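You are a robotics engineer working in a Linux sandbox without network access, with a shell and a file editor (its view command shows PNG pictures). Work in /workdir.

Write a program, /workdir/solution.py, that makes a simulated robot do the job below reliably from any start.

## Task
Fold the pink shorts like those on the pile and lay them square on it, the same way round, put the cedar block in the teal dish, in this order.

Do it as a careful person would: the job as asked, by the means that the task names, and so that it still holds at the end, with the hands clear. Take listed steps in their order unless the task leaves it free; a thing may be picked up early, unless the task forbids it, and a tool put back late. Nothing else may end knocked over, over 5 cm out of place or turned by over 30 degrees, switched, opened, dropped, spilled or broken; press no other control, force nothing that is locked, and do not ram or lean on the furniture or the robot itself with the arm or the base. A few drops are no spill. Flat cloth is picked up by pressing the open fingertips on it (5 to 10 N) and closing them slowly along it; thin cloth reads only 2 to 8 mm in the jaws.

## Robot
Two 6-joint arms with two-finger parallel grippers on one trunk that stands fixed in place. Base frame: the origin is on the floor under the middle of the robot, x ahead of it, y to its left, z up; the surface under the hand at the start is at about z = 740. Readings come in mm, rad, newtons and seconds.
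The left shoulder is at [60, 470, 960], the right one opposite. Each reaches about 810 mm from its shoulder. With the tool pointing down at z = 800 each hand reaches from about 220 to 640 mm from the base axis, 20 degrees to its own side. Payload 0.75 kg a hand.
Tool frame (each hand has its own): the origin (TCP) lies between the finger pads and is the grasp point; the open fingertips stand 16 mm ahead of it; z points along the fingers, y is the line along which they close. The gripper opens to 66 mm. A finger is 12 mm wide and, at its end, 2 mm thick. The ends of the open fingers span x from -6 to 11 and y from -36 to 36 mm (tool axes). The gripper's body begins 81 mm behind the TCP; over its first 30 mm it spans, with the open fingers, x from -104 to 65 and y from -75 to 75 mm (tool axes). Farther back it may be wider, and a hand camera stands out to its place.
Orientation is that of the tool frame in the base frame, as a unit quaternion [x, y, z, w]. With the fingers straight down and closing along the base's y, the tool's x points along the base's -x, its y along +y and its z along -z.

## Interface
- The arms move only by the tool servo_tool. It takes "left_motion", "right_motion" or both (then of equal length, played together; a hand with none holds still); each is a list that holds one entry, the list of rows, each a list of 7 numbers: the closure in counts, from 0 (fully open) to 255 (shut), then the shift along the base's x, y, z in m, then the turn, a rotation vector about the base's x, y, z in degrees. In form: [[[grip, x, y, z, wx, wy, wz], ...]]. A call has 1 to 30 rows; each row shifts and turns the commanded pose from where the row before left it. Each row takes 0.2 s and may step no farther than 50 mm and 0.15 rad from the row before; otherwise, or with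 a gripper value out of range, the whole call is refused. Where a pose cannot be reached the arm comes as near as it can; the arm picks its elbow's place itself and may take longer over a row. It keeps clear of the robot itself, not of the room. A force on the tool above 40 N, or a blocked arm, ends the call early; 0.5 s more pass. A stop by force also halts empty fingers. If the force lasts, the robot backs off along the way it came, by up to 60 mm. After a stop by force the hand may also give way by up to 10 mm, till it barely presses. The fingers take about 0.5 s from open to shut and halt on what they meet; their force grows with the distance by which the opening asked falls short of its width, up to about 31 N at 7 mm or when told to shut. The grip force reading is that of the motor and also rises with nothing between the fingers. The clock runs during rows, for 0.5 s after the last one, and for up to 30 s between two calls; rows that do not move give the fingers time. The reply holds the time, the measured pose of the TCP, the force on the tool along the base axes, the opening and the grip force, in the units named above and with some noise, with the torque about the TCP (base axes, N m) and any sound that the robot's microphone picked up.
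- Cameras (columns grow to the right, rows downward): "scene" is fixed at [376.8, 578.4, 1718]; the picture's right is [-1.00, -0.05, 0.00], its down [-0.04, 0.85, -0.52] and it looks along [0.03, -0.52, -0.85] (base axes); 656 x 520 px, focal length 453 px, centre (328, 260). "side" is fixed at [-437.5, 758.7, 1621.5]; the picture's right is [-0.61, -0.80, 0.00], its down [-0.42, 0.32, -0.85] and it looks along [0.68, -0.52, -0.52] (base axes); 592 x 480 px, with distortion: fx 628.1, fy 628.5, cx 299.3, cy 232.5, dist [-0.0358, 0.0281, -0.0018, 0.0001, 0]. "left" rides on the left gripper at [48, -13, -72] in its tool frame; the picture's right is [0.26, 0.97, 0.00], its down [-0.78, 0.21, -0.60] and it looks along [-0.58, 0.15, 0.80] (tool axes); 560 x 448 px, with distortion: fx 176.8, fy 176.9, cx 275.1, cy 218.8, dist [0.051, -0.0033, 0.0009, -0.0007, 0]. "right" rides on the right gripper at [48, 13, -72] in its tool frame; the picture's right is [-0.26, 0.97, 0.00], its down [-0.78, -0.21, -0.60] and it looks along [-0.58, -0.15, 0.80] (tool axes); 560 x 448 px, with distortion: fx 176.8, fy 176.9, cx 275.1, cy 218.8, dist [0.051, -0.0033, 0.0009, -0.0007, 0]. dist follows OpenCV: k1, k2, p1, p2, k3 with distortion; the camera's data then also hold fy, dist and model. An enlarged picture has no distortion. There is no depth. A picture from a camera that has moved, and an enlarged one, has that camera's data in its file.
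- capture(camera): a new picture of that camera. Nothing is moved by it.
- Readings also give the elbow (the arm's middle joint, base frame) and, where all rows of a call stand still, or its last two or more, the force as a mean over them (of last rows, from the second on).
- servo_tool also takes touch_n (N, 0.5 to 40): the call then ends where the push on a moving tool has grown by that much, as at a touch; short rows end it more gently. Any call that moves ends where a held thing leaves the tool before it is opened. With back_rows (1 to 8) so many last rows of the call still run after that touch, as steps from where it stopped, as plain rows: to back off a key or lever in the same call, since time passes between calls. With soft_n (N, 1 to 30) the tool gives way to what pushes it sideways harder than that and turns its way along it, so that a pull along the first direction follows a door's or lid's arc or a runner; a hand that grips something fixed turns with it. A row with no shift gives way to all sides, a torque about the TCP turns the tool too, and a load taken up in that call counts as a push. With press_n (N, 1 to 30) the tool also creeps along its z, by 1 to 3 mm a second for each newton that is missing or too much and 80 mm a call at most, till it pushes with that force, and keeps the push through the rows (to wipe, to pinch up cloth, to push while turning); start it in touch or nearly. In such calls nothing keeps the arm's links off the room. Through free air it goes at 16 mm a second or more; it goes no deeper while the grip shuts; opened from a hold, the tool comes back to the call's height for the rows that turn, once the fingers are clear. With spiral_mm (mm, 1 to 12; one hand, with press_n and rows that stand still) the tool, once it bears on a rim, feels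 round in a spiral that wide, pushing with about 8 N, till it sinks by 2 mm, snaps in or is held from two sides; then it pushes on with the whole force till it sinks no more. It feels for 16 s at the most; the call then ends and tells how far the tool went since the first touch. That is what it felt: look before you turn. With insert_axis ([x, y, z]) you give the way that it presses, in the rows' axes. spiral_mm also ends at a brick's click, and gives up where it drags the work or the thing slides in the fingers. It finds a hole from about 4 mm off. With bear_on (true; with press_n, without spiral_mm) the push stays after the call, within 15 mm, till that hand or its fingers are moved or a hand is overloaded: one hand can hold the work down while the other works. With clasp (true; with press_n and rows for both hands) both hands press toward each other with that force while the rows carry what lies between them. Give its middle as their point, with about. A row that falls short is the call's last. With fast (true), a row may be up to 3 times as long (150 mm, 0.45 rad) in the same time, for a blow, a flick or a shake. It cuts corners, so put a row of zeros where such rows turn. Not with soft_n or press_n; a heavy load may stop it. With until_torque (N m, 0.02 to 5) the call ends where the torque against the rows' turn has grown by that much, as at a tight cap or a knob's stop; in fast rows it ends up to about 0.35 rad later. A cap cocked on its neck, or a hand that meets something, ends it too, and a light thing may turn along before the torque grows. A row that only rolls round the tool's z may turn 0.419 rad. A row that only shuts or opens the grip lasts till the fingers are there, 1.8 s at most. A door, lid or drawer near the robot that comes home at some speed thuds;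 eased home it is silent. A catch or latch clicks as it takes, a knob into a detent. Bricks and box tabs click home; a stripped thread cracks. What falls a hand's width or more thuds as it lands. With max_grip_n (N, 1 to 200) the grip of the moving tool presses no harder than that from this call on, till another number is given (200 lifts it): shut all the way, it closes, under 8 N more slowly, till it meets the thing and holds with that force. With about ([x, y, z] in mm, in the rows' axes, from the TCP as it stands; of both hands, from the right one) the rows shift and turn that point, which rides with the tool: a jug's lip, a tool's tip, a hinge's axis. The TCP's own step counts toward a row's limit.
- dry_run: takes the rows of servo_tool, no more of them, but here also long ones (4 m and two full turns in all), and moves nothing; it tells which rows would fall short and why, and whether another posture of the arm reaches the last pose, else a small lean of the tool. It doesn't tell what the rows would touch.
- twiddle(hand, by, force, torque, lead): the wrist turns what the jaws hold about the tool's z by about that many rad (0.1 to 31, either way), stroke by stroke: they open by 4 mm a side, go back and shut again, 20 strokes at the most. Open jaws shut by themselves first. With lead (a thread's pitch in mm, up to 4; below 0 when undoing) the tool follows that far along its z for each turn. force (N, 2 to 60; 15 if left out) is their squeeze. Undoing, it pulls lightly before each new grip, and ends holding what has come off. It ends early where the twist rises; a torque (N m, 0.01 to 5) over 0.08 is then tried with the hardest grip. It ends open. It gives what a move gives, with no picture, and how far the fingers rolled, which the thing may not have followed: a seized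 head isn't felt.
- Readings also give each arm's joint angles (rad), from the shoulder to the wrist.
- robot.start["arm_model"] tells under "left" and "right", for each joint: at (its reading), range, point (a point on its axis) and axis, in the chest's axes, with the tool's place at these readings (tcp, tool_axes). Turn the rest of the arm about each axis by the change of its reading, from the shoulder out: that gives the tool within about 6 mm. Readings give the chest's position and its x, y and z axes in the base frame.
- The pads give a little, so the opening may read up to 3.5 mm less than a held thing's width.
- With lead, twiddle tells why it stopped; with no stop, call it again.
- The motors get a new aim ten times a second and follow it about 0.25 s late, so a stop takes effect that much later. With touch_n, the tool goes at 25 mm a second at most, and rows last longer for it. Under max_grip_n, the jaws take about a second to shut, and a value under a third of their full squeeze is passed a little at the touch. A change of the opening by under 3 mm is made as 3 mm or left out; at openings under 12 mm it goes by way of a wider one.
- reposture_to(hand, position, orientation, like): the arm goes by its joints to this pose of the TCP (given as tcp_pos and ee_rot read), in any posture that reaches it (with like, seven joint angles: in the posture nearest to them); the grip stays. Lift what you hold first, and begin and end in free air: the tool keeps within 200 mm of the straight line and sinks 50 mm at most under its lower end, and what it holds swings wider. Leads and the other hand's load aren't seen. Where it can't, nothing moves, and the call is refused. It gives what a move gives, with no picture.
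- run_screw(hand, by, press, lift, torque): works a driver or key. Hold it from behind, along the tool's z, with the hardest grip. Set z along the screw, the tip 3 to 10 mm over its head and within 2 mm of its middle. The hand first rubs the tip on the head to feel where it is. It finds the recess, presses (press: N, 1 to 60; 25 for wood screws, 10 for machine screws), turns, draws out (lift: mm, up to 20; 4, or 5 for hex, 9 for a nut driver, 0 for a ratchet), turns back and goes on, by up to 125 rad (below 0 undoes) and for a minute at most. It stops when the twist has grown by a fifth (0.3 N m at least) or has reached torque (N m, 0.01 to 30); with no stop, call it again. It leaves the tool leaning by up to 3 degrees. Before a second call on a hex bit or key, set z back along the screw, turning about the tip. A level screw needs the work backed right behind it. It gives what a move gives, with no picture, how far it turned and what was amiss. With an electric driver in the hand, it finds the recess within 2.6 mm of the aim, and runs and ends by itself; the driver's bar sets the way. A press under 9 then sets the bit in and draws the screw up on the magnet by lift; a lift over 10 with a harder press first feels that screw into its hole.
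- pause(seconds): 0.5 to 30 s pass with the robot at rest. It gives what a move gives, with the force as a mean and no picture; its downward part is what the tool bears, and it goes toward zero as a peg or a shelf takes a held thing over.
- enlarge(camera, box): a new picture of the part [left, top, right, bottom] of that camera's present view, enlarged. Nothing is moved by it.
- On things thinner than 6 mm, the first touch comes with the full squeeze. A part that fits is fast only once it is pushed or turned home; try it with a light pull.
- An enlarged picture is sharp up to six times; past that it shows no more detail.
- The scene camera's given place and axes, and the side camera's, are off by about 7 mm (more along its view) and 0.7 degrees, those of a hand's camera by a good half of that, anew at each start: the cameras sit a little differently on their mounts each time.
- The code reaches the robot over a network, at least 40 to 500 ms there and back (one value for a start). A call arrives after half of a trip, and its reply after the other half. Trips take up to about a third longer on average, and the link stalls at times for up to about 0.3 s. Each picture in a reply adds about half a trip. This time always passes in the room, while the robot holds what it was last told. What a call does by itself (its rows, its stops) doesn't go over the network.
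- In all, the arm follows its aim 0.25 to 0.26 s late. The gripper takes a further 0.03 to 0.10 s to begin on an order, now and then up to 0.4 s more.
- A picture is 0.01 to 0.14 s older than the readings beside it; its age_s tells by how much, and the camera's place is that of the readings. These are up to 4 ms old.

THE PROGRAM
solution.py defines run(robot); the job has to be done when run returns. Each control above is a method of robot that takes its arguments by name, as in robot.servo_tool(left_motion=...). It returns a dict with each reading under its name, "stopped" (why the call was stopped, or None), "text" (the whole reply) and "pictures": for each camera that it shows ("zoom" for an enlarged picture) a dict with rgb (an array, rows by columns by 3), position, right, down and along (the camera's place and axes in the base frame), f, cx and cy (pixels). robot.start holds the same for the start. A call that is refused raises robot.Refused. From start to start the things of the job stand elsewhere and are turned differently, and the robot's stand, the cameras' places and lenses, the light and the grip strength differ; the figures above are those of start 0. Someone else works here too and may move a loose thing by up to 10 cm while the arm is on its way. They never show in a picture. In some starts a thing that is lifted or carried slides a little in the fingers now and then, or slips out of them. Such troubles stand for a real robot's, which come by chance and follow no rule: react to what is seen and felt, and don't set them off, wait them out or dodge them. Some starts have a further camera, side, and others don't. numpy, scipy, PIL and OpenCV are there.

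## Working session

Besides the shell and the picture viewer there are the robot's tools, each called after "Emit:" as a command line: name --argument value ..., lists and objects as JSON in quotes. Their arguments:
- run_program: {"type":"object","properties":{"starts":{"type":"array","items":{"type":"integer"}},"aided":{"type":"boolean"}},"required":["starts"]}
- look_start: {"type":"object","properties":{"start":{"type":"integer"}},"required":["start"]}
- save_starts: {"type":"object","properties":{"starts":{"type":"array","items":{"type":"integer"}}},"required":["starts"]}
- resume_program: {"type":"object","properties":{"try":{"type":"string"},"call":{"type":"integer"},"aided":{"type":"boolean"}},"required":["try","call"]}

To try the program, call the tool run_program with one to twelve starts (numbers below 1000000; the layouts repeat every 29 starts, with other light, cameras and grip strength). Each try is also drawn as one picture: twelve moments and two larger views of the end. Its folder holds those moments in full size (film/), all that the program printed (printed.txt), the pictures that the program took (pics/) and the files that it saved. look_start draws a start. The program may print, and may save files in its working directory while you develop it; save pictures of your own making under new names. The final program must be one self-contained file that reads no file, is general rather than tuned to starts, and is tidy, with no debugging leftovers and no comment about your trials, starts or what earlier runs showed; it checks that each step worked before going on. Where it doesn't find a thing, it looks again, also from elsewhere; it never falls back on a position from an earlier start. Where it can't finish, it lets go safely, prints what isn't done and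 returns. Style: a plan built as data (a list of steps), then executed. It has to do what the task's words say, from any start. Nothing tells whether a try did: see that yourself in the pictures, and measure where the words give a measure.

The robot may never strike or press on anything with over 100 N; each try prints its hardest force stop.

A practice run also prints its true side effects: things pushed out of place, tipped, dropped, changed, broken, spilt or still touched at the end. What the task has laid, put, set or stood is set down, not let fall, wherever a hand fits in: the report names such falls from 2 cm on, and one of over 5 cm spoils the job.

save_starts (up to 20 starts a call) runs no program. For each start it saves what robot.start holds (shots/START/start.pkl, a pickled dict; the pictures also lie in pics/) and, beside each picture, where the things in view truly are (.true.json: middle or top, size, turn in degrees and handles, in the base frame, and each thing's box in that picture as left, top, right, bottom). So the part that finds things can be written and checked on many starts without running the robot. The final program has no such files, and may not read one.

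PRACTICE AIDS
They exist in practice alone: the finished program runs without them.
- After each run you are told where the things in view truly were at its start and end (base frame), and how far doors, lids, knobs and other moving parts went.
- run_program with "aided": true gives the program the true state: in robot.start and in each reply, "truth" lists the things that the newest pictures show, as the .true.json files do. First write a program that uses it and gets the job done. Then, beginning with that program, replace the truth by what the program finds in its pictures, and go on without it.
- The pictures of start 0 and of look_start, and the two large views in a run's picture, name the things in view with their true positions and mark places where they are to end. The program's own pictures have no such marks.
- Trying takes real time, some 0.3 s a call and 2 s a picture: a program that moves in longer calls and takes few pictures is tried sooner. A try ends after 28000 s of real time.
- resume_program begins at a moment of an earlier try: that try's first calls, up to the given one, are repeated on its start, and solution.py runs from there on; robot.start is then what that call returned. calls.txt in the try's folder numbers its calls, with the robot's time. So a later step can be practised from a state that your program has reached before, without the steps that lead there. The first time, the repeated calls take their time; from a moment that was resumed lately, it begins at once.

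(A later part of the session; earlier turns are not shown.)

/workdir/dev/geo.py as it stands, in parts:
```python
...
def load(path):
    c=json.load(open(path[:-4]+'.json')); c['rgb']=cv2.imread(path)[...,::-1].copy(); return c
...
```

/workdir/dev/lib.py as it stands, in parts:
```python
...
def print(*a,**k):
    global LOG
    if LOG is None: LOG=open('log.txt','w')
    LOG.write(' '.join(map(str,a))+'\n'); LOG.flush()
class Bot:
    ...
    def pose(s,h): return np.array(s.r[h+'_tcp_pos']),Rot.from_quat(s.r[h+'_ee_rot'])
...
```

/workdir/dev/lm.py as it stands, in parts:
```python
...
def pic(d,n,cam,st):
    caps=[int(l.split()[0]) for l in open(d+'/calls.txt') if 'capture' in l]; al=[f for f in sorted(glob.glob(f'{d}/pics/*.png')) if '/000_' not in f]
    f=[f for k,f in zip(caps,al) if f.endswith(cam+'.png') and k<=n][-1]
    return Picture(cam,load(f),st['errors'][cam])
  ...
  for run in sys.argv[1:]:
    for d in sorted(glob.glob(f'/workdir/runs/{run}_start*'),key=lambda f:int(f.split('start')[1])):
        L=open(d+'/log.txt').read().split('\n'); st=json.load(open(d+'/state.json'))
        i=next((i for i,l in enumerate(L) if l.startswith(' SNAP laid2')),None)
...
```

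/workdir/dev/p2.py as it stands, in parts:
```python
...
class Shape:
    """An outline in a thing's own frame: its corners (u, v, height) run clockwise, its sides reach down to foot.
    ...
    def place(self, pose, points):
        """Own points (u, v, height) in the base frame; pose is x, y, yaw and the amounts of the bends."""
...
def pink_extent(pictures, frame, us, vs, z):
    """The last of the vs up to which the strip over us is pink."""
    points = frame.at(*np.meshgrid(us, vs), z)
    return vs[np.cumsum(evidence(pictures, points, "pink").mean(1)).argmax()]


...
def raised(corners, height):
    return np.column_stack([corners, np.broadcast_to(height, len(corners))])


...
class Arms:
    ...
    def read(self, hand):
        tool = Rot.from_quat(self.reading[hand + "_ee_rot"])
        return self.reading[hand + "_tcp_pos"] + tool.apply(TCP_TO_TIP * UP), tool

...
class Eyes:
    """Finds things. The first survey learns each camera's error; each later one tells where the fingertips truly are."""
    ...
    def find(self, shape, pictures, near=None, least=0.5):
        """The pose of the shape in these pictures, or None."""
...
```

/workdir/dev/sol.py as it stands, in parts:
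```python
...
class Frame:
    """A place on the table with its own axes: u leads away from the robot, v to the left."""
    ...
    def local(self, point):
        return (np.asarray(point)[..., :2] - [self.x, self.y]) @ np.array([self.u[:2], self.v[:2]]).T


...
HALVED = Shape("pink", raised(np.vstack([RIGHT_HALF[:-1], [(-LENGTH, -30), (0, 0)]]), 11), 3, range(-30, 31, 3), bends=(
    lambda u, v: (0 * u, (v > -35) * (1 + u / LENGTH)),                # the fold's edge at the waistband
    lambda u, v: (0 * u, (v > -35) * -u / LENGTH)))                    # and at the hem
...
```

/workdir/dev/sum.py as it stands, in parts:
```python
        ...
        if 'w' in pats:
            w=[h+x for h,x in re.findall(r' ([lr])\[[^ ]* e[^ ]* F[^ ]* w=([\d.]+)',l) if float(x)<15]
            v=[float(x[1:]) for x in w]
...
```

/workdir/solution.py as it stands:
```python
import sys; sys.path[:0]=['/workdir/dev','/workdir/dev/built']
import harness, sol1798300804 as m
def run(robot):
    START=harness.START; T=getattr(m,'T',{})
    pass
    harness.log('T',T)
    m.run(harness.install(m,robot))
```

View /workdir/dev/v.png

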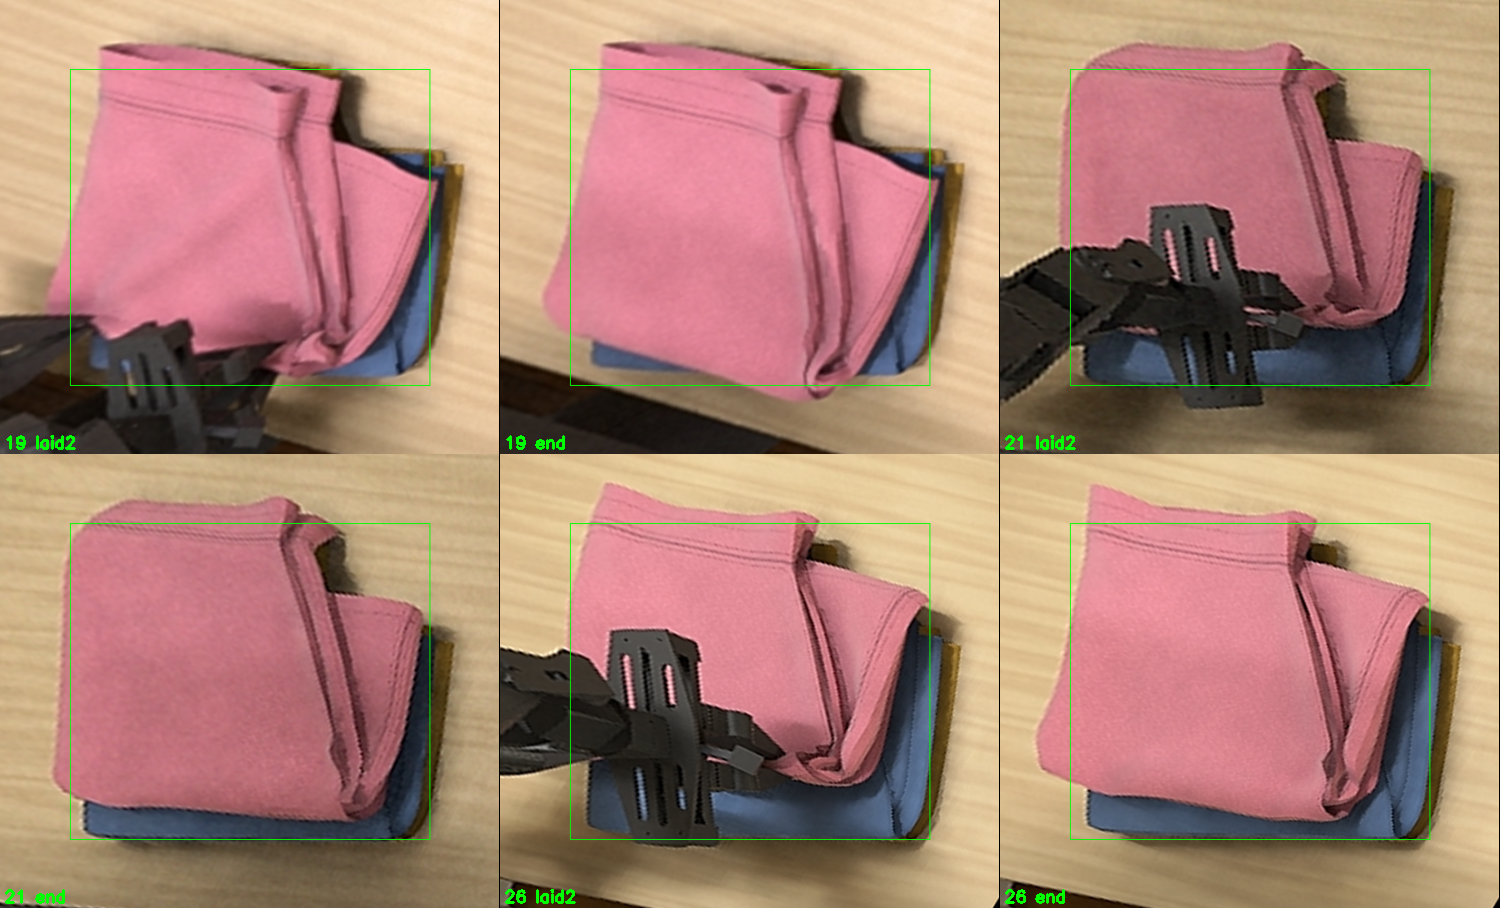

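```bash
cd /workdir; cat > dev/le.py <<'E'
from lm import *
import re,types
for run in sys.argv[1:]:
    for d in sorted(glob.glob(f'/workdir/runs/{run}_start*'),key=lambda f:int(f.split('start')[1])):
        L=open(d+'/log.txt').read().split('\n'); st=json.load(open(d+'/state.json'))
        i=next((i for i,l in enumerate(L) if l.startswith('STEP take_across')),None)
        if i is None: continue
        n=int(L[i+1].split()[0]); cams=['left','right','scene']+(['side'] if 'side' in st['errors'] else [])
        out=[]
        pin=[l for l in L[i:] if ' pinch:' in l]; pin=pin[min(4,len(pin)-1)]; tip=np.array(json.loads(re.search(r' l(\[.*?\])',pin)[1]))
        w=[re.search(r'w=([\d.]+)',l)[1] for l in [pin]+[l for l in L[i:] if 'lay_on_pile:' in l][:1]]; Fz=re.search(r'F\[.*?,.*?,(.*?)\]',pin)[1]
        for h in (11,21):
            H=Shape("pink", raised(sol.HALVED.corners[:,:2], h), 3, range(-30, 31, 3), bends=sol.HALVED.bends)
            P=[pic(d,n+len(cams),c,st) for c in cams]; pose=Eyes.find(None,H,P); F=Frame(*pose[:3]); q=F.local(tip)
            fe=F.local(H.place(pose,[(q[0],-17,0)]))[0,1]
            e=[pink_extent([p],F,q[0]+np.arange(-20,21,5),np.arange(-90,60,1.),z) for p,z in((P[0],744),(P[2],744 if F.local(P[2].place)[1]>0 else 761))]
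            out.append(f"h{h} {np.round(pose).astype(int)} inset fit {fe-q[1]:.0f} cam {e[0]-q[1]:.0f} scene {e[1]-q[1]:.0f}")
        print(run,d.split('start')[1],'L' if P[2].place[1]>0 else 'R',*w,'F',Fz,*out)
E
cd dev; python3 le.py 024 025 | tr -s ' '
```

```text
024 0 L 7.6 6.9 F 18 h11 [681 226 -5 -3 -1] inset fit 50 cam 49 scene 34 h21 [684 226 -7 -5 -15] inset fit 48 cam 46 scene 32
024 3 L 6.9 6.4 F 13 h11 [673 228 0 -5 7] inset fit 49 cam 50 scene 47 h21 [670 237 2 -17 14] inset fit 48 cam 49 scene 46
024 5 R 9.5 8.4 F 19 h11 [674 243 1 -19 18] inset fit 52 cam 51 scene 47 h21 [667 244 1 -22 7] inset fit 45 cam 52 scene 50
024 7 R 6.2 6.2 F 10 h11 [670 250 0 -8 0] inset fit 49 cam 59 scene 45 h21 [668 249 0 -17 -12] inset fit 37 cam 52 scene 49
024 10 L 9.9 9.0 F 17 h11 [667 246 -4 -7 -9] inset fit 50 cam 51 scene 56 h21 [667 249 -4 -14 -15] inset fit 47 cam 47 scene 54
024 19 R 0.0 F 4 h11 [674 196 -10 -10 16] inset fit 42 cam 36 scene 36 h21 [673 198 -11 -12 2] inset fit 36 cam 35 scene 40
024 21 R 7.0 6.0 F 18 h11 [695 215 -9 -12 -13] inset fit 47 cam 49 scene 54 h21 [687 203 -11 -16 -9] inset fit 41 cam 39 scene 50
024 23 R 6.5 6.4 F 15 h11 [681 156 -14 -21 10] inset fit 44 cam -3 scene 40 h21 [680 158 -14 -32 -7] inset fit 33 cam 9 scene 43
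024 26 R 8.6 7.2 F 11 h11 [661 229 -7 -9 -9] inset fit 42 cam 30 scene 44 h21 [659 229 -7 -19 -14] inset fit 35 cam 22 scene 46
024 28 L 7.8 6.6 F 11 h11 [677 235 0 1 -7] inset fit 44 cam 44 scene 47 h21 [676 238 0 -8 -14] inset fit 38 cam 36 scene 43
024 33 L 8.7 8.3 F 11 h11 [673 227 -1 1 1] inset fit 49 cam 56 scene 48 h21 [670 236 0 -8 -7] inset fit 47 cam 51 scene 46
024 37 L 8.9 8.2 F 10 h11 [667 226 -2 -2 -6] inset fit 46 cam 38 scene 35 h21 [666 234 -1 -12 -18] inset fit 40 cam 32 scene 32
025 0 L 8.3 7.4 F 16 h11 [679 238 -6 -11 -9] inset fit 45 cam 29 scene 45 h21 [673 243 -5 -15 -11] inset fit 45 cam 18 scene 44
025 3 L 7.8 7.4 F 12 h11 [676 232 -1 -7 -3] inset fit 49 cam 51 scene 50 h21 [695 234 -3 -7 -23] inset fit 50 cam 54 scene 50
025 5 R 8.0 7.2 F 13 h11 [670 236 -1 -8 10] inset fit 43 cam 50 scene 43 h21 [661 239 1 -20 9] inset fit 33 cam 41 scene 45
025 7 R 7.1 6.9 F 9 h11 [664 249 1 -8 0] inset fit 46 cam 49 scene 48 h21 [662 248 1 -18 -9] inset fit 35 cam 46 scene 50
025 10 L 7.5 6.9 F 14 h11 [674 253 -3 -15 16] inset fit 45 cam -3 scene 32 h21 [673 253 -3 -19 6] inset fit 40 cam -7 scene 29
025 19 R 7.6 2.7 F 5 h11 [672 209 -6 -16 26] inset fit 42 cam 42 scene 33 h21 [671 212 -6 -24 21] inset fit 39 cam 41 scene 39
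025 21 R 7.0 4.9 F 14 h11 [687 206 -9 -3 -3] inset fit 44 cam 13 scene 39 h21 [681 208 -9 -14 -7] inset fit 38 cam 24 scene 44
025 23 R 8.5 8.2 F 14 h11 [677 173 -4 -14 5] inset fit 45 cam 21 scene 39 h21 [674 178 -4 -22 1] inset fit 41 cam 15 scene 50
025 26 R 7.7 6.6 F 13 h11 [660 234 -7 -12 -8] inset fit 45 cam 36 scene 51 h21 [657 232 -7 -20 -25] inset fit 31 cam 29 scene 53
025 28 L 7.4 7.4 F 12 h11 [674 234 -1 0 -9] inset fit 47 cam 48 scene 49 h21 [672 238 0 -16 -8] inset fit 41 cam 42 scene 48
025 33 L 8.7 7.4 F 12 h11 [677 221 -3 11 -13] inset fit 45 cam 53 scene 46 h21 [675 231 -2 5 -21] inset fit 44 cam 45 scene 47
025 37 L 9.8 7.9 F 11 h11 [668 239 1 -14 14] inset fit 45 cam 33 scene 36 h21 [667 245 1 -25 3] inset fit 39 cam 28 scene 34
```

```bash
cd /workdir; for s in 19 21 7; do awk '/STEP take_across/,/STEP lay_on/' runs/025_start$s/log.txt | grep -E 'press:|pinch:' | sed -e 's/ g=[^ ]*//g' -e 's/ M\[[^ ]*//g' -e 's/ a\[[^ ]*//g' -e 's/ t=[^ ]*//' | cut -c1-150; done; awk '/STEP deliver/,0' runs/025_start19/log.txt | grep -E 'FIND|!!|draw_block|take_block' | cut -c1-110 | head -50
```

```text
87 press:426 l[404,188,767] e[-6,4,7] F[-7,3,5] w=66.0 tilt=-1.5 r[380,-3,757] e[0,-1,3] F[1,2,4] w=66.0 tilt=1.0 
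88 press:429 l[411,184,745] e[-5,3,6] F[-8,4,6] w=66.0 tilt=-1.3 r[381,1,746] e[2,1,14] F[-4,-7,18] w=66.0 tilt=0.7 
89 press:434 l[412,183,742] e[-3,2,9] F[-7,4,10] w=65.7 tilt=-1.1 
92 pinch:444 l[414,182,742] e[-1,1,8] F[-4,2,7] w=36.3 tilt=-1.0 r[380,4,746] e[1,5,14] F[7,11,16] w=34.9 tilt=0.5 
93 pinch:445 l[412,184,770] e[-4,4,-3] F[8,-4,-9] w=36.0 tilt=-2.2 r[375,-6,754] e[-4,-6,-18] F[14,21,-7] w=37.0 tilt=1.5 
94 pinch:446 l[411,185,770] e[-5,4,-4] F[9,-5,-8] w=66.0 tilt=-2.3 r[374,-7,754] e[-5,-7,-18] F[16,24,-7] w=66.0 tilt=1.6 
95 pinch:447 l[411,184,742] e[-5,3,9] F[-6,2,8] w=65.8 tilt=-1.2 r[379,0,747] e[0,1,15] F[-9,-12,18] w=66.0 tilt=0.8 
96 pinch:448 l[414,183,741] e[-1,2,8] F[0,0,5] w=7.6 tilt=-1.0 r[381,5,747] e[2,5,15] F[-4,-6,13] w=7.9 tilt=0.3 
87 press:426 l[420,187,765] e[-2,1,5] F[-2,2,3] w=63.4 tilt=-1.1 r[383,9,754] e[-1,-3,0] F[1,1,2] w=65.5 tilt=-0.3 
88 press:429 l[425,183,753] e[0,-2,15] F[-10,7,21] w=65.0 tilt=0.3 r[386,15,746] e[3,0,14] F[-6,-9,19] w=65.5 tilt=-0.6 
91 pinch:444 l[430,181,753] e[6,-3,14] F[-1,0,15] w=36.4 tilt=1.0 r[387,18,747] e[4,3,15] F[-6,-8,15] w=34.3 tilt=-0.9 
92 pinch:445 l[421,187,771] e[-3,2,-7] F[10,-4,-9] w=35.6 tilt=-1.9 r[381,8,752] e[-2,-7,-20] F[12,18,-7] w=34.3 tilt=0.4 
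93 pinch:446 l[420,187,772] e[-4,2,-7] F[10,-4,-7] w=65.8 tilt=-2.2 r[380,6,753] e[-3,-8,-19] F[-1,0,-5] w=66.0 tilt=0.5 
94 pinch:447 l[426,184,753] e[2,-1,15] F[-9,6,20] w=65.0 tilt=0.3 r[386,15,746] e[3,1,14] F[-2,-3,17] w=66.0 tilt=-0.6 
95 pinch:448 l[430,182,753] e[6,-2,14] F[0,1,14] w=7.0 tilt=0.2 r[388,18,747] e[5,4,15] F[4,7,16] w=8.8 tilt=-1.1 
87 press:426 l[399,186,762] e[-7,3,2] F[-9,4,5] w=63.6 tilt=-1.4 r[397,3,759] e[-1,-3,4] F[2,3,3] w=65.9 tilt=1.4 
88 press:429 l[409,180,747] e[-3,0,9] F[-8,6,15] w=63.7 tilt=-1.6 r[400,6,745] e[0,-2,12] F[-11,-14,14] w=65.9 tilt=1.1 
91 pinch:444 l[409,178,748] e[-3,-2,9] F[-8,3,12] w=34.3 tilt=-1.2 r[401,7,745] e[2,0,12] F[-1,-4,12] w=35.1 tilt=1.0 
92 pinch:445 l[407,181,773] e[-5,1,-5] F[6,-4,-8] w=37.0 tilt=-1.9 r[394,-2,753] e[-5,-10,-20] F[3,3,-7] w=34.6 tilt=2.8 
93 pinch:446 l[408,181,773] e[-5,1,-5] F[-3,0,2] w=65.9 tilt=-1.7 r[394,-1,754] e[-5,-9,-18] F[0,0,-6] w=65.7 tilt=2.8 
94 pinch:447 l[409,180,748] e[-3,-1,10] F[-6,3,12] w=65.9 tilt=-1.5 r[400,6,745] e[1,-1,12] F[-10,-15,14] w=65.7 tilt=1.4 
95 pinch:448 l[413,179,748] e[0,-1,9] F[-5,2,9] w=7.1 tilt=-0.6 r[402,10,745] e[2,2,12] F[8,9,12] w=9.8 tilt=0.9 
 FIND BLOCK [723.3,-433.6,8.7] err[2.3,-6.6,-2.3] 0.67 1.0 r[0.4,-0.5,0.1,-1.7,-1.2,-0.1]off[-2,-1,6]
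159 take_block:922 t=184.1 r[467,-400,1018] e[-3,0,-2] F[-9,-1,-2] w=66.0 g=0.1 M[-0.09,0.27,0.02] a[0.5,0.2,0
 FIND BLOCK [723.9,-434.0,7.7] err[2.9,-7.0,-3.3] 0.71 0.89 r[0.5,-0.3,-0.1,-2.4,-3.1,-1.8]off[-6,-2,4]
164 take_block:930 t=189.0 r[725,-434,780] e[-2,0,0] F[3,0,4] w=66.0 g=0.1 M[-0.07,0.28,0.03] a[0.9,0.1,0.2] t
165 take_block:932 t=190.2 r[722,-434,744] e[-6,-1,-4] F[-20,-1,6] w=66.0 g=0.0 M[-0.06,0.31,0.06] a[0.9,0.9,0
166 take_block:933 t=192.0 r[725,-433,744] e[-3,0,-4] F[10,1,3] w=34.9 g=22.5 M[0.1,0.45,0.04] a[0.9,0.0,0.2] 
 FIND BLOCK [410.5,4.4,-5.0] err[2.5,-7.6,1.0] 0.55 1.0 l[-0.6,0.8,0.3,3.4,2.8,0.3]off[-6,12,7]
178 take_block:922 t=207.8 l[350,-7,978] e[0,-7,18] F[-9,18,-5] w=65.8 g=0.0 M[-0.27,-0.05,-0.05] a[0.5,-2.1,0
 FIND BLOCK [408.7,5.4,-6.5] err[0.7,-6.6,-0.5] 0.6 1.0 l[-0.4,0.4,0.2,3.1,2.6,0.5]off[-6,11,7]
183 take_block:930 t=211.7 l[408,0,801] e[-1,-6,21] F[1,-1,3] w=65.8 g=0.0 M[0.26,0.09,-0.02] a[-0.2,-2.3,0.2]
184 take_block:932 t=213.1 l[408,3,759] e[-3,-7,22] F[1,-2,4] w=65.8 g=0.0 M[0.21,0.2,0.05] a[-0.4,-2.2,0.1] t
185 take_block:936 t=213.9 l[407,3,758] e[-3,-7,21] F[1,-2,4] w=65.8 g=0.1 M[0.25,0.24,0.06] a[-0.4,-2.2,0.1] 
186 take_block:937 t=214.9 l[405,7,826] e[-5,-3,-1] F[2,-3,-6] w=65.8 g=0.1 M[-0.09,-0.16,-0.03] a[1.5,-1.3,0.
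 FIND BLOCK [410.2,4.2,-5.5] err[2.2,-7.8,0.5] 0.57 1.0 l[-0.5,0.6,0.2,3.1,2.5,0.0]off[-6,11,7]
192 take_block:922 t=219.3 l[351,-1,960] e[0,-6,0] F[2,-3,-5] w=65.8 g=0.0 M[-0.23,-0.19,0.0] a[2.2,-1.6,0.3] 
 FIND BLOCK [409.5,5.7,-7.2] err[1.5,-6.3,-1.2] 0.6 1.0 l[-0.4,0.4,0.2,3.0,2.5,1.0]off[-5,10,7]
197 take_block:930 t=223.0 l[407,-1,803] e[-3,-7,23] F[1,-2,5] w=65.8 g=0.0 M[0.14,0.22,0.01] a[-0.2,-2.2,0.3]
198 take_block:932 t=224.4 l[410,4,758] e[-2,-8,21] F[1,-2,4] w=65.8 g=0.0 M[0.19,0.23,0.05] a[-0.2,-2.3,0.2] 
199 take_block:936 t=225.2 l[410,4,758] e[-1,-7,21] F[1,-1,4] w=65.8 g=0.0 M[0.18,0.21,0.07] a[-0.2,-2.3,0.2] 
200 take_block:937 t=226.2 l[409,8,825] e[-3,-3,-1] F[2,-3,-7] w=65.8 g=0.1 M[-0.11,-0.16,0.01] a[1.6,-1.3,0.3
 FIND BLOCK [410.0,4.5,-5.4] err[2.0,-7.5,0.6] 0.57 1.0 l[-0.6,0.7,0.2,3.1,2.7,0.1]off[-6,11,8]
206 take_block:922 t=230.6 l[353,-4,961] e[3,-8,1] F[3,-4,-5] w=65.8 g=0.0 M[-0.23,-0.22,-0.01] a[2.0,-1.4,0.4
 FIND BLOCK [409.6,5.9,-6.6] err[1.6,-6.1,-0.6] 0.6 1.0 l[-0.4,0.4,0.2,3.2,2.6,1.1]off[-5,11,7]
211 take_block:930 t=234.2 l[410,-2,802] e[0,-8,22] F[0,-1,3] w=65.8 g=0.1 M[0.24,0.04,-0.02] a[-0.1,-2.5,0.0]
212 take_block:932 t=235.7 l[409,5,759] e[0,-7,22] F[1,-2,3] w=65.8 g=0.1 M[0.18,0.21,0.03] a[-0.3,-2.2,0.1] t
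213 take_block:936 t=236.4 l[409,5,757] e[-1,-7,20] F[-3,3,2] w=65.8 g=0.1 M[0.12,0.16,0.03] a[-0.2,-2.1,0.1] 
214 take_block:937 t=237.6 l[408,10,827] e[-2,-2,0] F[1,-1,-6] w=65.8 g=0.1 M[-0.22,-0.21,-0.03] a[1.6,-1.2,0.
 FIND BLOCK [410.0,4.5,-4.9] err[2.0,-7.5,1.1] 0.57 1.0 l[-0.6,0.6,0.2,3.1,2.6,0.1]off[-6,11,7]
220 take_block:922 t=241.8 l[350,-4,964] e[0,-9,4] F[0,-4,-4] w=65.8 g=0.0 M[-0.22,-0.21,-0.01] a[2.0,-1.9,0.4
 FIND BLOCK [409.5,5.9,-7.2] err[1.5,-6.1,-1.2] 0.61 1.0 l[-0.4,0.4,0.2,2.9,2.7,1.0]off[-5,10,7]
225 take_block:930 t=245.5 l[410,-3,800] e[1,-9,20] F[2,-1,4] w=65.8 g=0.1 M[0.16,0.24,0.05] a[0.0,-2.4,0.5] t
226 take_block:932 t=246.9 l[409,4,759] e[-1,-9,21] F[1,-2,5] w=65.8 g=0.1 M[0.19,0.26,0.05] a[-0.1,-2.2,0.4] 
227 take_block:936 t=247.7 l[409,4,758] e[-1,-9,20] F[2,-2,3] w=65.8 g=0.0 M[0.2,0.25,0.07] a[-0.1,-2.2,0.4] t
228 take_block:937 t=248.7 l[406,10,823] e[-4,-3,-5] F[2,-3,-6] w=65.8 g=0.0 M[-0.14,-0.18,-0.03] a[1.8,-1.3,0
 FIND BLOCK [410.2,4.3,-5.5] err[2.2,-7.7,0.5] 0.57 1.0 l[-0.5,0.6,0.2,3.0,2.6,-0.0]off[-6,11,7]
234 take_block:922 t=253.1 l[349,-2,960] e[-1,-7,0] F[2,-2,-4] w=65.8 g=0.1 M[-0.23,-0.12,-0.1] a[1.9,-1.7,0.4
 FIND BLOCK [409.3,5.8,-7.2] err[1.3,-6.2,-1.2] 0.6 1.0 l[-0.4,0.4,0.2,3.1,2.6,0.8]off[-5,11,7]
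239 take_block:930 t=256.7 l[408,-2,802] e[-1,-8,22] F[0,-2,4] w=65.8 g=0.1 M[0.26,0.09,0.03] a[-0.3,-2.3,0.1]
240 take_block:932 t=258.1 l[408,4,759] e[-3,-8,22] F[0,-2,5] w=65.8 g=0.1 M[0.19,0.25,0.02] a[-0.3,-2.2,0.1] 
241 take_block:936 t=258.9 l[408,4,759] e[-3,-8,22] F[0,-2,5] w=65.8 g=0.1 M[0.22,0.24,0.04] a[-0.3,-2.2,0.1] 
242 take_block:937 t=259.9 l[409,8,825] e[-2,-5,-2] F[1,-2,-5] w=65.8 g=0.0 M[-0.1,-0.18,-0.03] a[1.4,-1.2,0.2
 FIND BLOCK [410.4,4.4,-4.7] err[2.4,-7.6,1.3] 0.57 1.0 l[-0.6,0.7,0.2,3.1,2.6,0.1]off[-6,11,7]
248 take_block:922 t=264.3 l[352,-3,961] e[2,-7,1] F[2,-3,-4] w=65.8 g=0.0 M[-0.24,-0.18,-0.05] a[2.2,-1.7,0.3
 FIND BLOCK [409.7,5.8,-6.5] err[1.7,-6.2,-0.5] 0.6 1.0 l[-0.4,0.4,0.2,3.1,2.6,1.1]off[-5,10,7]
253 take_block:930 t=268.0 l[409,-2,801] e[-1,-7,21] F[1,-1,3] w=65.8 g=0.2 M[0.2,0.22,0.05] a[-0.1,-2.3,0.1] 
254 take_block:932 t=269.4 l[409,3,758] e[-1,-8,20] F[1,-2,3] w=65.8 g=0.1 M[0.19,0.22,0.03] a[0.0,-2.5,0.2] t
255 take_block:936 t=270.2 l[409,3,757] e[-1,-8,20] F[1,-2,4] w=65.8 g=0.1 M[0.22,0.2,0.08] a[0.0,-2.5,0.2] ti
256 take_block:937 t=271.2 l[407,9,826] e[-4,-3,-2] F[1,-2,-6] w=65.8 g=0.1 M[-0.14,-0.21,-0.06] a[1.7,-1.5,0.
 FIND BLOCK [410.1,4.5,-5.7] err[2.1,-7.5,0.3] 0.57 1.0 l[-0.5,0.7,0.2,3.3,2.6,0.2]off[-6,11,7]
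262 take_block:922 t=275.6 l[353,-3,961] e[2,-8,1] F[3,-4,-5] w=65.8 g=0.1 M[-0.2,-0.18,-0.01] a[2.2,-1.6,0.4]
```

```bash
cd /workdir; wc -l dev/p1.py dev/p2.py dev/p3.py; cat dev/p1.py; cat dev/mk.sh; cat dev/harness.py
```

```text
  115 dev/p1.py
  389 dev/p2.py
  527 dev/p3.py
 1031 total
import re
from dataclasses import dataclass

import cv2
import numpy as np
from scipy.ndimage import map_coordinates
from scipy.optimize import least_squares
from scipy.spatial.transform import Rotation as Rot

TABLE = 740.0
UP = np.array([0.0, 0.0, 1.0])


def turn(degrees, axis=UP):
    return Rot.from_rotvec(np.radians(degrees) * np.asarray(axis))


def heading(vector):
    return float(np.degrees(np.arctan2(vector[1], vector[0])))


def at_height(point, z):
    return np.array([point[0], point[1], z], float)


@dataclass
class Frame:
    """A place on the table with its own axes: u leads away from the robot, v to the left."""
    x: float
    y: float
    yaw: float

    @property
    def u(self):
        return turn(self.yaw).apply([1.0, 0.0, 0.0])

    @property
    def v(self):
        return turn(self.yaw).apply([0.0, 1.0, 0.0])

    def at(self, u, v, z=TABLE):
        return np.array([self.x, self.y, z]) + np.multiply.outer(u, self.u) + np.multiply.outer(v, self.v)

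    def local(self, point):
        return (np.asarray(point)[..., :2] - [self.x, self.y]) @ np.array([self.u[:2], self.v[:2]]).T


# ---------------------------------------------------------------- pictures

# Hues are (log red/green, log blue/green), taken against that of the bare table.
WOOD_HUE = np.array([0.13, -0.27])
HUES = {"table": (0.0, 0.0), "pink": (0.35, 0.35), "blue": (-0.32, 0.47), "teal": (-0.62, 0.26),
        "cedar": (0.37, 0.0), "yellow": (0.12, -0.6), "robot": (-0.12, 0.25)}
LABEL = {name: index for index, name in enumerate(HUES)}


class Picture:
    """A picture with every pixel sorted by hue, and the camera that took it.

    A camera's error is a rotation vector in degrees and a shift in mm, both in its own axes.
    """

    def __init__(self, camera, data, error):
        self.camera = camera
        self.place = np.array(data["position"], float)
        self.axes = np.array([data["right"], data["down"], data["along"]], float).T
        self.focus = np.array([data["f"], data.get("fy", data["f"])])
        self.centre = np.array([data["cx"], data["cy"]])
        self.lens = data.get("dist", [0.0] * 5)
        self.error = np.array(error, float)
        self.tones = np.log(cv2.GaussianBlur(data["rgb"].astype(np.float32), (0, 0), 0.8) + 8)
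        self.labels = self.sort_pixels()

    def pixels(self, points, error=None):
        error = self.error if error is None else error
        local = ((points - self.place) @ self.axes - error[3:]) @ Rot.from_rotvec(error[:3], degrees=True).as_matrix()
        x, y = np.moveaxis(local[..., :2] / np.maximum(local[..., 2:], 1.0), -1, 0)
        k1, k2, p1, p2, k3 = self.lens
        r2 = np.minimum(x * x + y * y, 5.0)
        gain = 1 + r2 * (k1 + r2 * (k2 + r2 * k3))
        bent = [x * gain + 2 * p1 * x * y + p2 * (r2 + 2 * x * x), y * gain + p1 * (r2 + 2 * y * y) + 2 * p2 * x * y]
        return np.stack(bent, -1) * self.focus + self.centre

    @staticmethod
    def sample(image, pixels, outside):
        return map_coordinates(image, [pixels[..., 1], pixels[..., 0]], order=0, cval=outside)

    def labels_at(self, pixels):
        return self.sample(self.labels, pixels, LABEL["robot"])

    def sort_pixels(self):
        red, green, blue = np.moveaxis(self.tones, -1, 0)
        hue = np.stack([red - green, blue - green], -1)
        x, y = np.mgrid[200:800:8, -560:560:8]
        top = self.pixels(np.stack([x, y, np.full_like(x, TABLE)], -1).reshape(-1, 3))
        seen = np.stack([self.sample(plane, top, np.nan) for plane in (hue[..., 0], hue[..., 1], green)], -1)
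        wood = np.append(WOOD_HUE, np.log(170.0))
        for _ in range(3):
            like = (np.linalg.norm(seen[:, :2] - wood[:2], axis=1) < 0.15) & (seen[:, 2] > wood[2] - 0.6)
            if like.sum() > 50:
                wood = np.median(seen[like], axis=0)
        apart = np.linalg.norm(hue[..., None, :] - wood[:2] - np.array(list(HUES.values())), axis=-1)
        labels = apart.argmin(-1).astype(np.uint8)
        dim = np.isin(labels, (LABEL["table"], LABEL["yellow"])) & (green < wood[2] - 0.62)
        labels[dim | (np.max([red, green, blue], axis=0) < wood[2] - 1.35)] = LABEL["robot"]
        return labels

    def true_place(self, point):
        """Where a point that rides with the camera truly is, given where the readings put it."""
        local = Rot.from_rotvec(self.error[:3], degrees=True).apply((point - self.place) @ self.axes)
        return self.place + self.axes @ (local + self.error[3:])


# ---------------------------------------------------------------- finding things

#!/bin/bash
# builds a practice solution.py from the parts; $1 = python text that may change T per START
cd /workdir; n=$(date +%s); cat dev/p1.py dev/p2.py dev/p3.py > dev/sol.py; mkdir -p dev/built; cp dev/sol.py dev/built/sol$n.py
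cat > solution.py <<F
import sys; sys.path[:0]=['/workdir/dev','/workdir/dev/built']
import harness, sol$n as m
def run(robot):
    START=harness.START; T=getattr(m,'T',{})
    ${1:-pass}
    harness.log('T',T)
    m.run(harness.install(m,robot))
F
python3 -c "import sys; sys.path.insert(0,'dev'); import sol"
"""logging only"""
import os,sys,time,pickle,numpy as np,json
START=int(os.getcwd().split('start')[-1].split('_')[0])
LOG=open('log.txt','w'); T0=time.time(); truth={}; ST={}
def log(*a): LOG.write(' '.join(map(str,a))+'\n'); LOG.flush()
def I(a,n=0): return str((np.round(np.array(a,float),n) if n else np.round(np.array(a,float)).astype(int)).tolist()).replace(' ','')
class Wrap:
    def __init__(s,r): s._r=r; s.start=r.start; s.Refused=r.Refused; s.n=0; s.take(r.start)
    def take(s,r):
        for t in r.get('truth') or []: truth.setdefault(t['name'],{}).update(t)
    def __getattr__(s,k):
        f=getattr(s._r,k)
        def call(**kw):
            r=f(**kw); s.n+=1; s.take(r)
            if k=='servo_tool':
                a=ST['job'].arms; fr=sys._getframe(1)
                while fr.f_code.co_name in('move','grip','<genexpr>'): fr=fr.f_back
                o=[]
                for h in('left','right'):
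                    if h+'_motion' in kw:
                        from scipy.spatial.transform import Rotation as R
                        tip=np.array(r[h+'_tcp_pos'])+R.from_quat(r[h+'_ee_rot']).apply([0,0,16])
                        Q=R.from_quat(r[h+'_ee_rot']); o.append(f"{h[0]}{I(tip+a.offset[h])} e{I(tip-a.sent[h][0])} F{I(r[h+'_contact_force'])} w={r[h+'_grip_width']} g={r[h+'_grasp_force']} M{I(r[h+'_torque'],2)} a{I((Q*a.sent[h][1].inv()).as_rotvec(degrees=True),1)} tilt={np.degrees(np.arcsin((Q*a.skew[h]).apply([0,1,0])[2])):.1f}")
                x=' | '.join(l[:200] for l in r['text'].split('\n') if ': [' not in l and not l.startswith(('t:','left_g','right_g','stopped','stops so')))
                log(s.n,f"{fr.f_code.co_name}:{fr.f_lineno} t={r['t']}",*o,('!! '+(r['stopped'] or '')[:80]+x) if r['stopped'] or x else '')
            return r
        return call
def install(m,robot):
    w=Wrap(robot); names={id(v):k for k,v in vars(m).items() if type(v).__name__=='Shape'}
    def note(kind,*a):
        if kind=='job': ST['job']=a[0]
        elif kind=='find':
            shape,pose,match,share,P=a; e=ST['job'].eyes.errors; n=names[id(shape)]; t=''
            tn={'PILE':'folded blue shorts','PACKET':'folded blue shorts','BLOCK':'cedar block','DISH':'teal dish'}.get(n)
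            if tn and 'centre' in truth.get(tn,{}): t='err'+I([*(pose[:2]-truth[tn]['centre'][:2]),(pose[2]-truth[tn]['yaw']+45)%90-45],1)
            log(' FIND',n,I(pose,1),t,round(float(match),2),round(float(share),2),*[p.camera[0]+I(p.error-e[p.camera],1)+'off'+I(p.true_place(ST['job'].arms.read(p.camera)[0])-ST['job'].arms.read(p.camera)[0]) for p in P if p.camera in('left','right')])
        elif kind=='snap':
            for c in ('scene',)+(('right',) if a[0] in('end','test','failed','test2','hang2','pressed','shut') else ()): w.capture(camera=c)
            t=truth.get('pink shorts')
            if t:
                log(' SNAP',a[0],w.n,I(t['own_corners']),I(t['neck']),t['top_z'])
                b=truth.get('folded blue shorts')
                if a[0] in('end','hang2','laid2','final') and b:
                    F=m.Frame(*b['centre'][:2],b['yaw']+90); P=np.array(t['own_corners']+[t['neck']]); q=F.local(P)+[139,-158.5]
                    log(' RESULT',a[0],'HR,HL,WL,WR,S',I(np.c_[q,P[:,2]-772]),t['top_z']-772,'pile',I(b['centre'][:2]),b['yaw']+90)
            pickle.dump((ST['job'].eyes.errors,truth,ST['job'].pile),open('state.pkl','wb')) if 0 else None
            json.dump(dict(errors={k:v.tolist() for k,v in ST['job'].eyes.errors.items()},truth=truth,pile=ST['job'].pile and [ST['job'].pile.x,ST['job'].pile.y,ST['job'].pile.yaw]),open('state.json','w'))
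        elif kind=='truth':
            w.capture(camera='scene'); t=truth['pink shorts']; return np.array(t['own_corners']+[t['neck']])
        elif kind=='step':
            log('STEP',a[0],f'W={time.time()-T0:.0f}')
            if a[0]=='centre_shorts':
                j=ST['job']; t=truth.get('pink shorts')
                log(' CAL',I(j.shorts,1),t and I(j.shorts[:2]-t['neck'][:2]),*[k+I(v,1) for k,v in j.eyes.errors.items()],I(list(j.arms.offset.values())))
            if a[0]=='fetch_pile': note('snap','halved')
        else: log(' '+kind,*[I(x,1) if not isinstance(x,str) else x for x in a])
    m.note=note; m.print=lambda *a:(log('PRINT',*a),print(*a))
    return w
```

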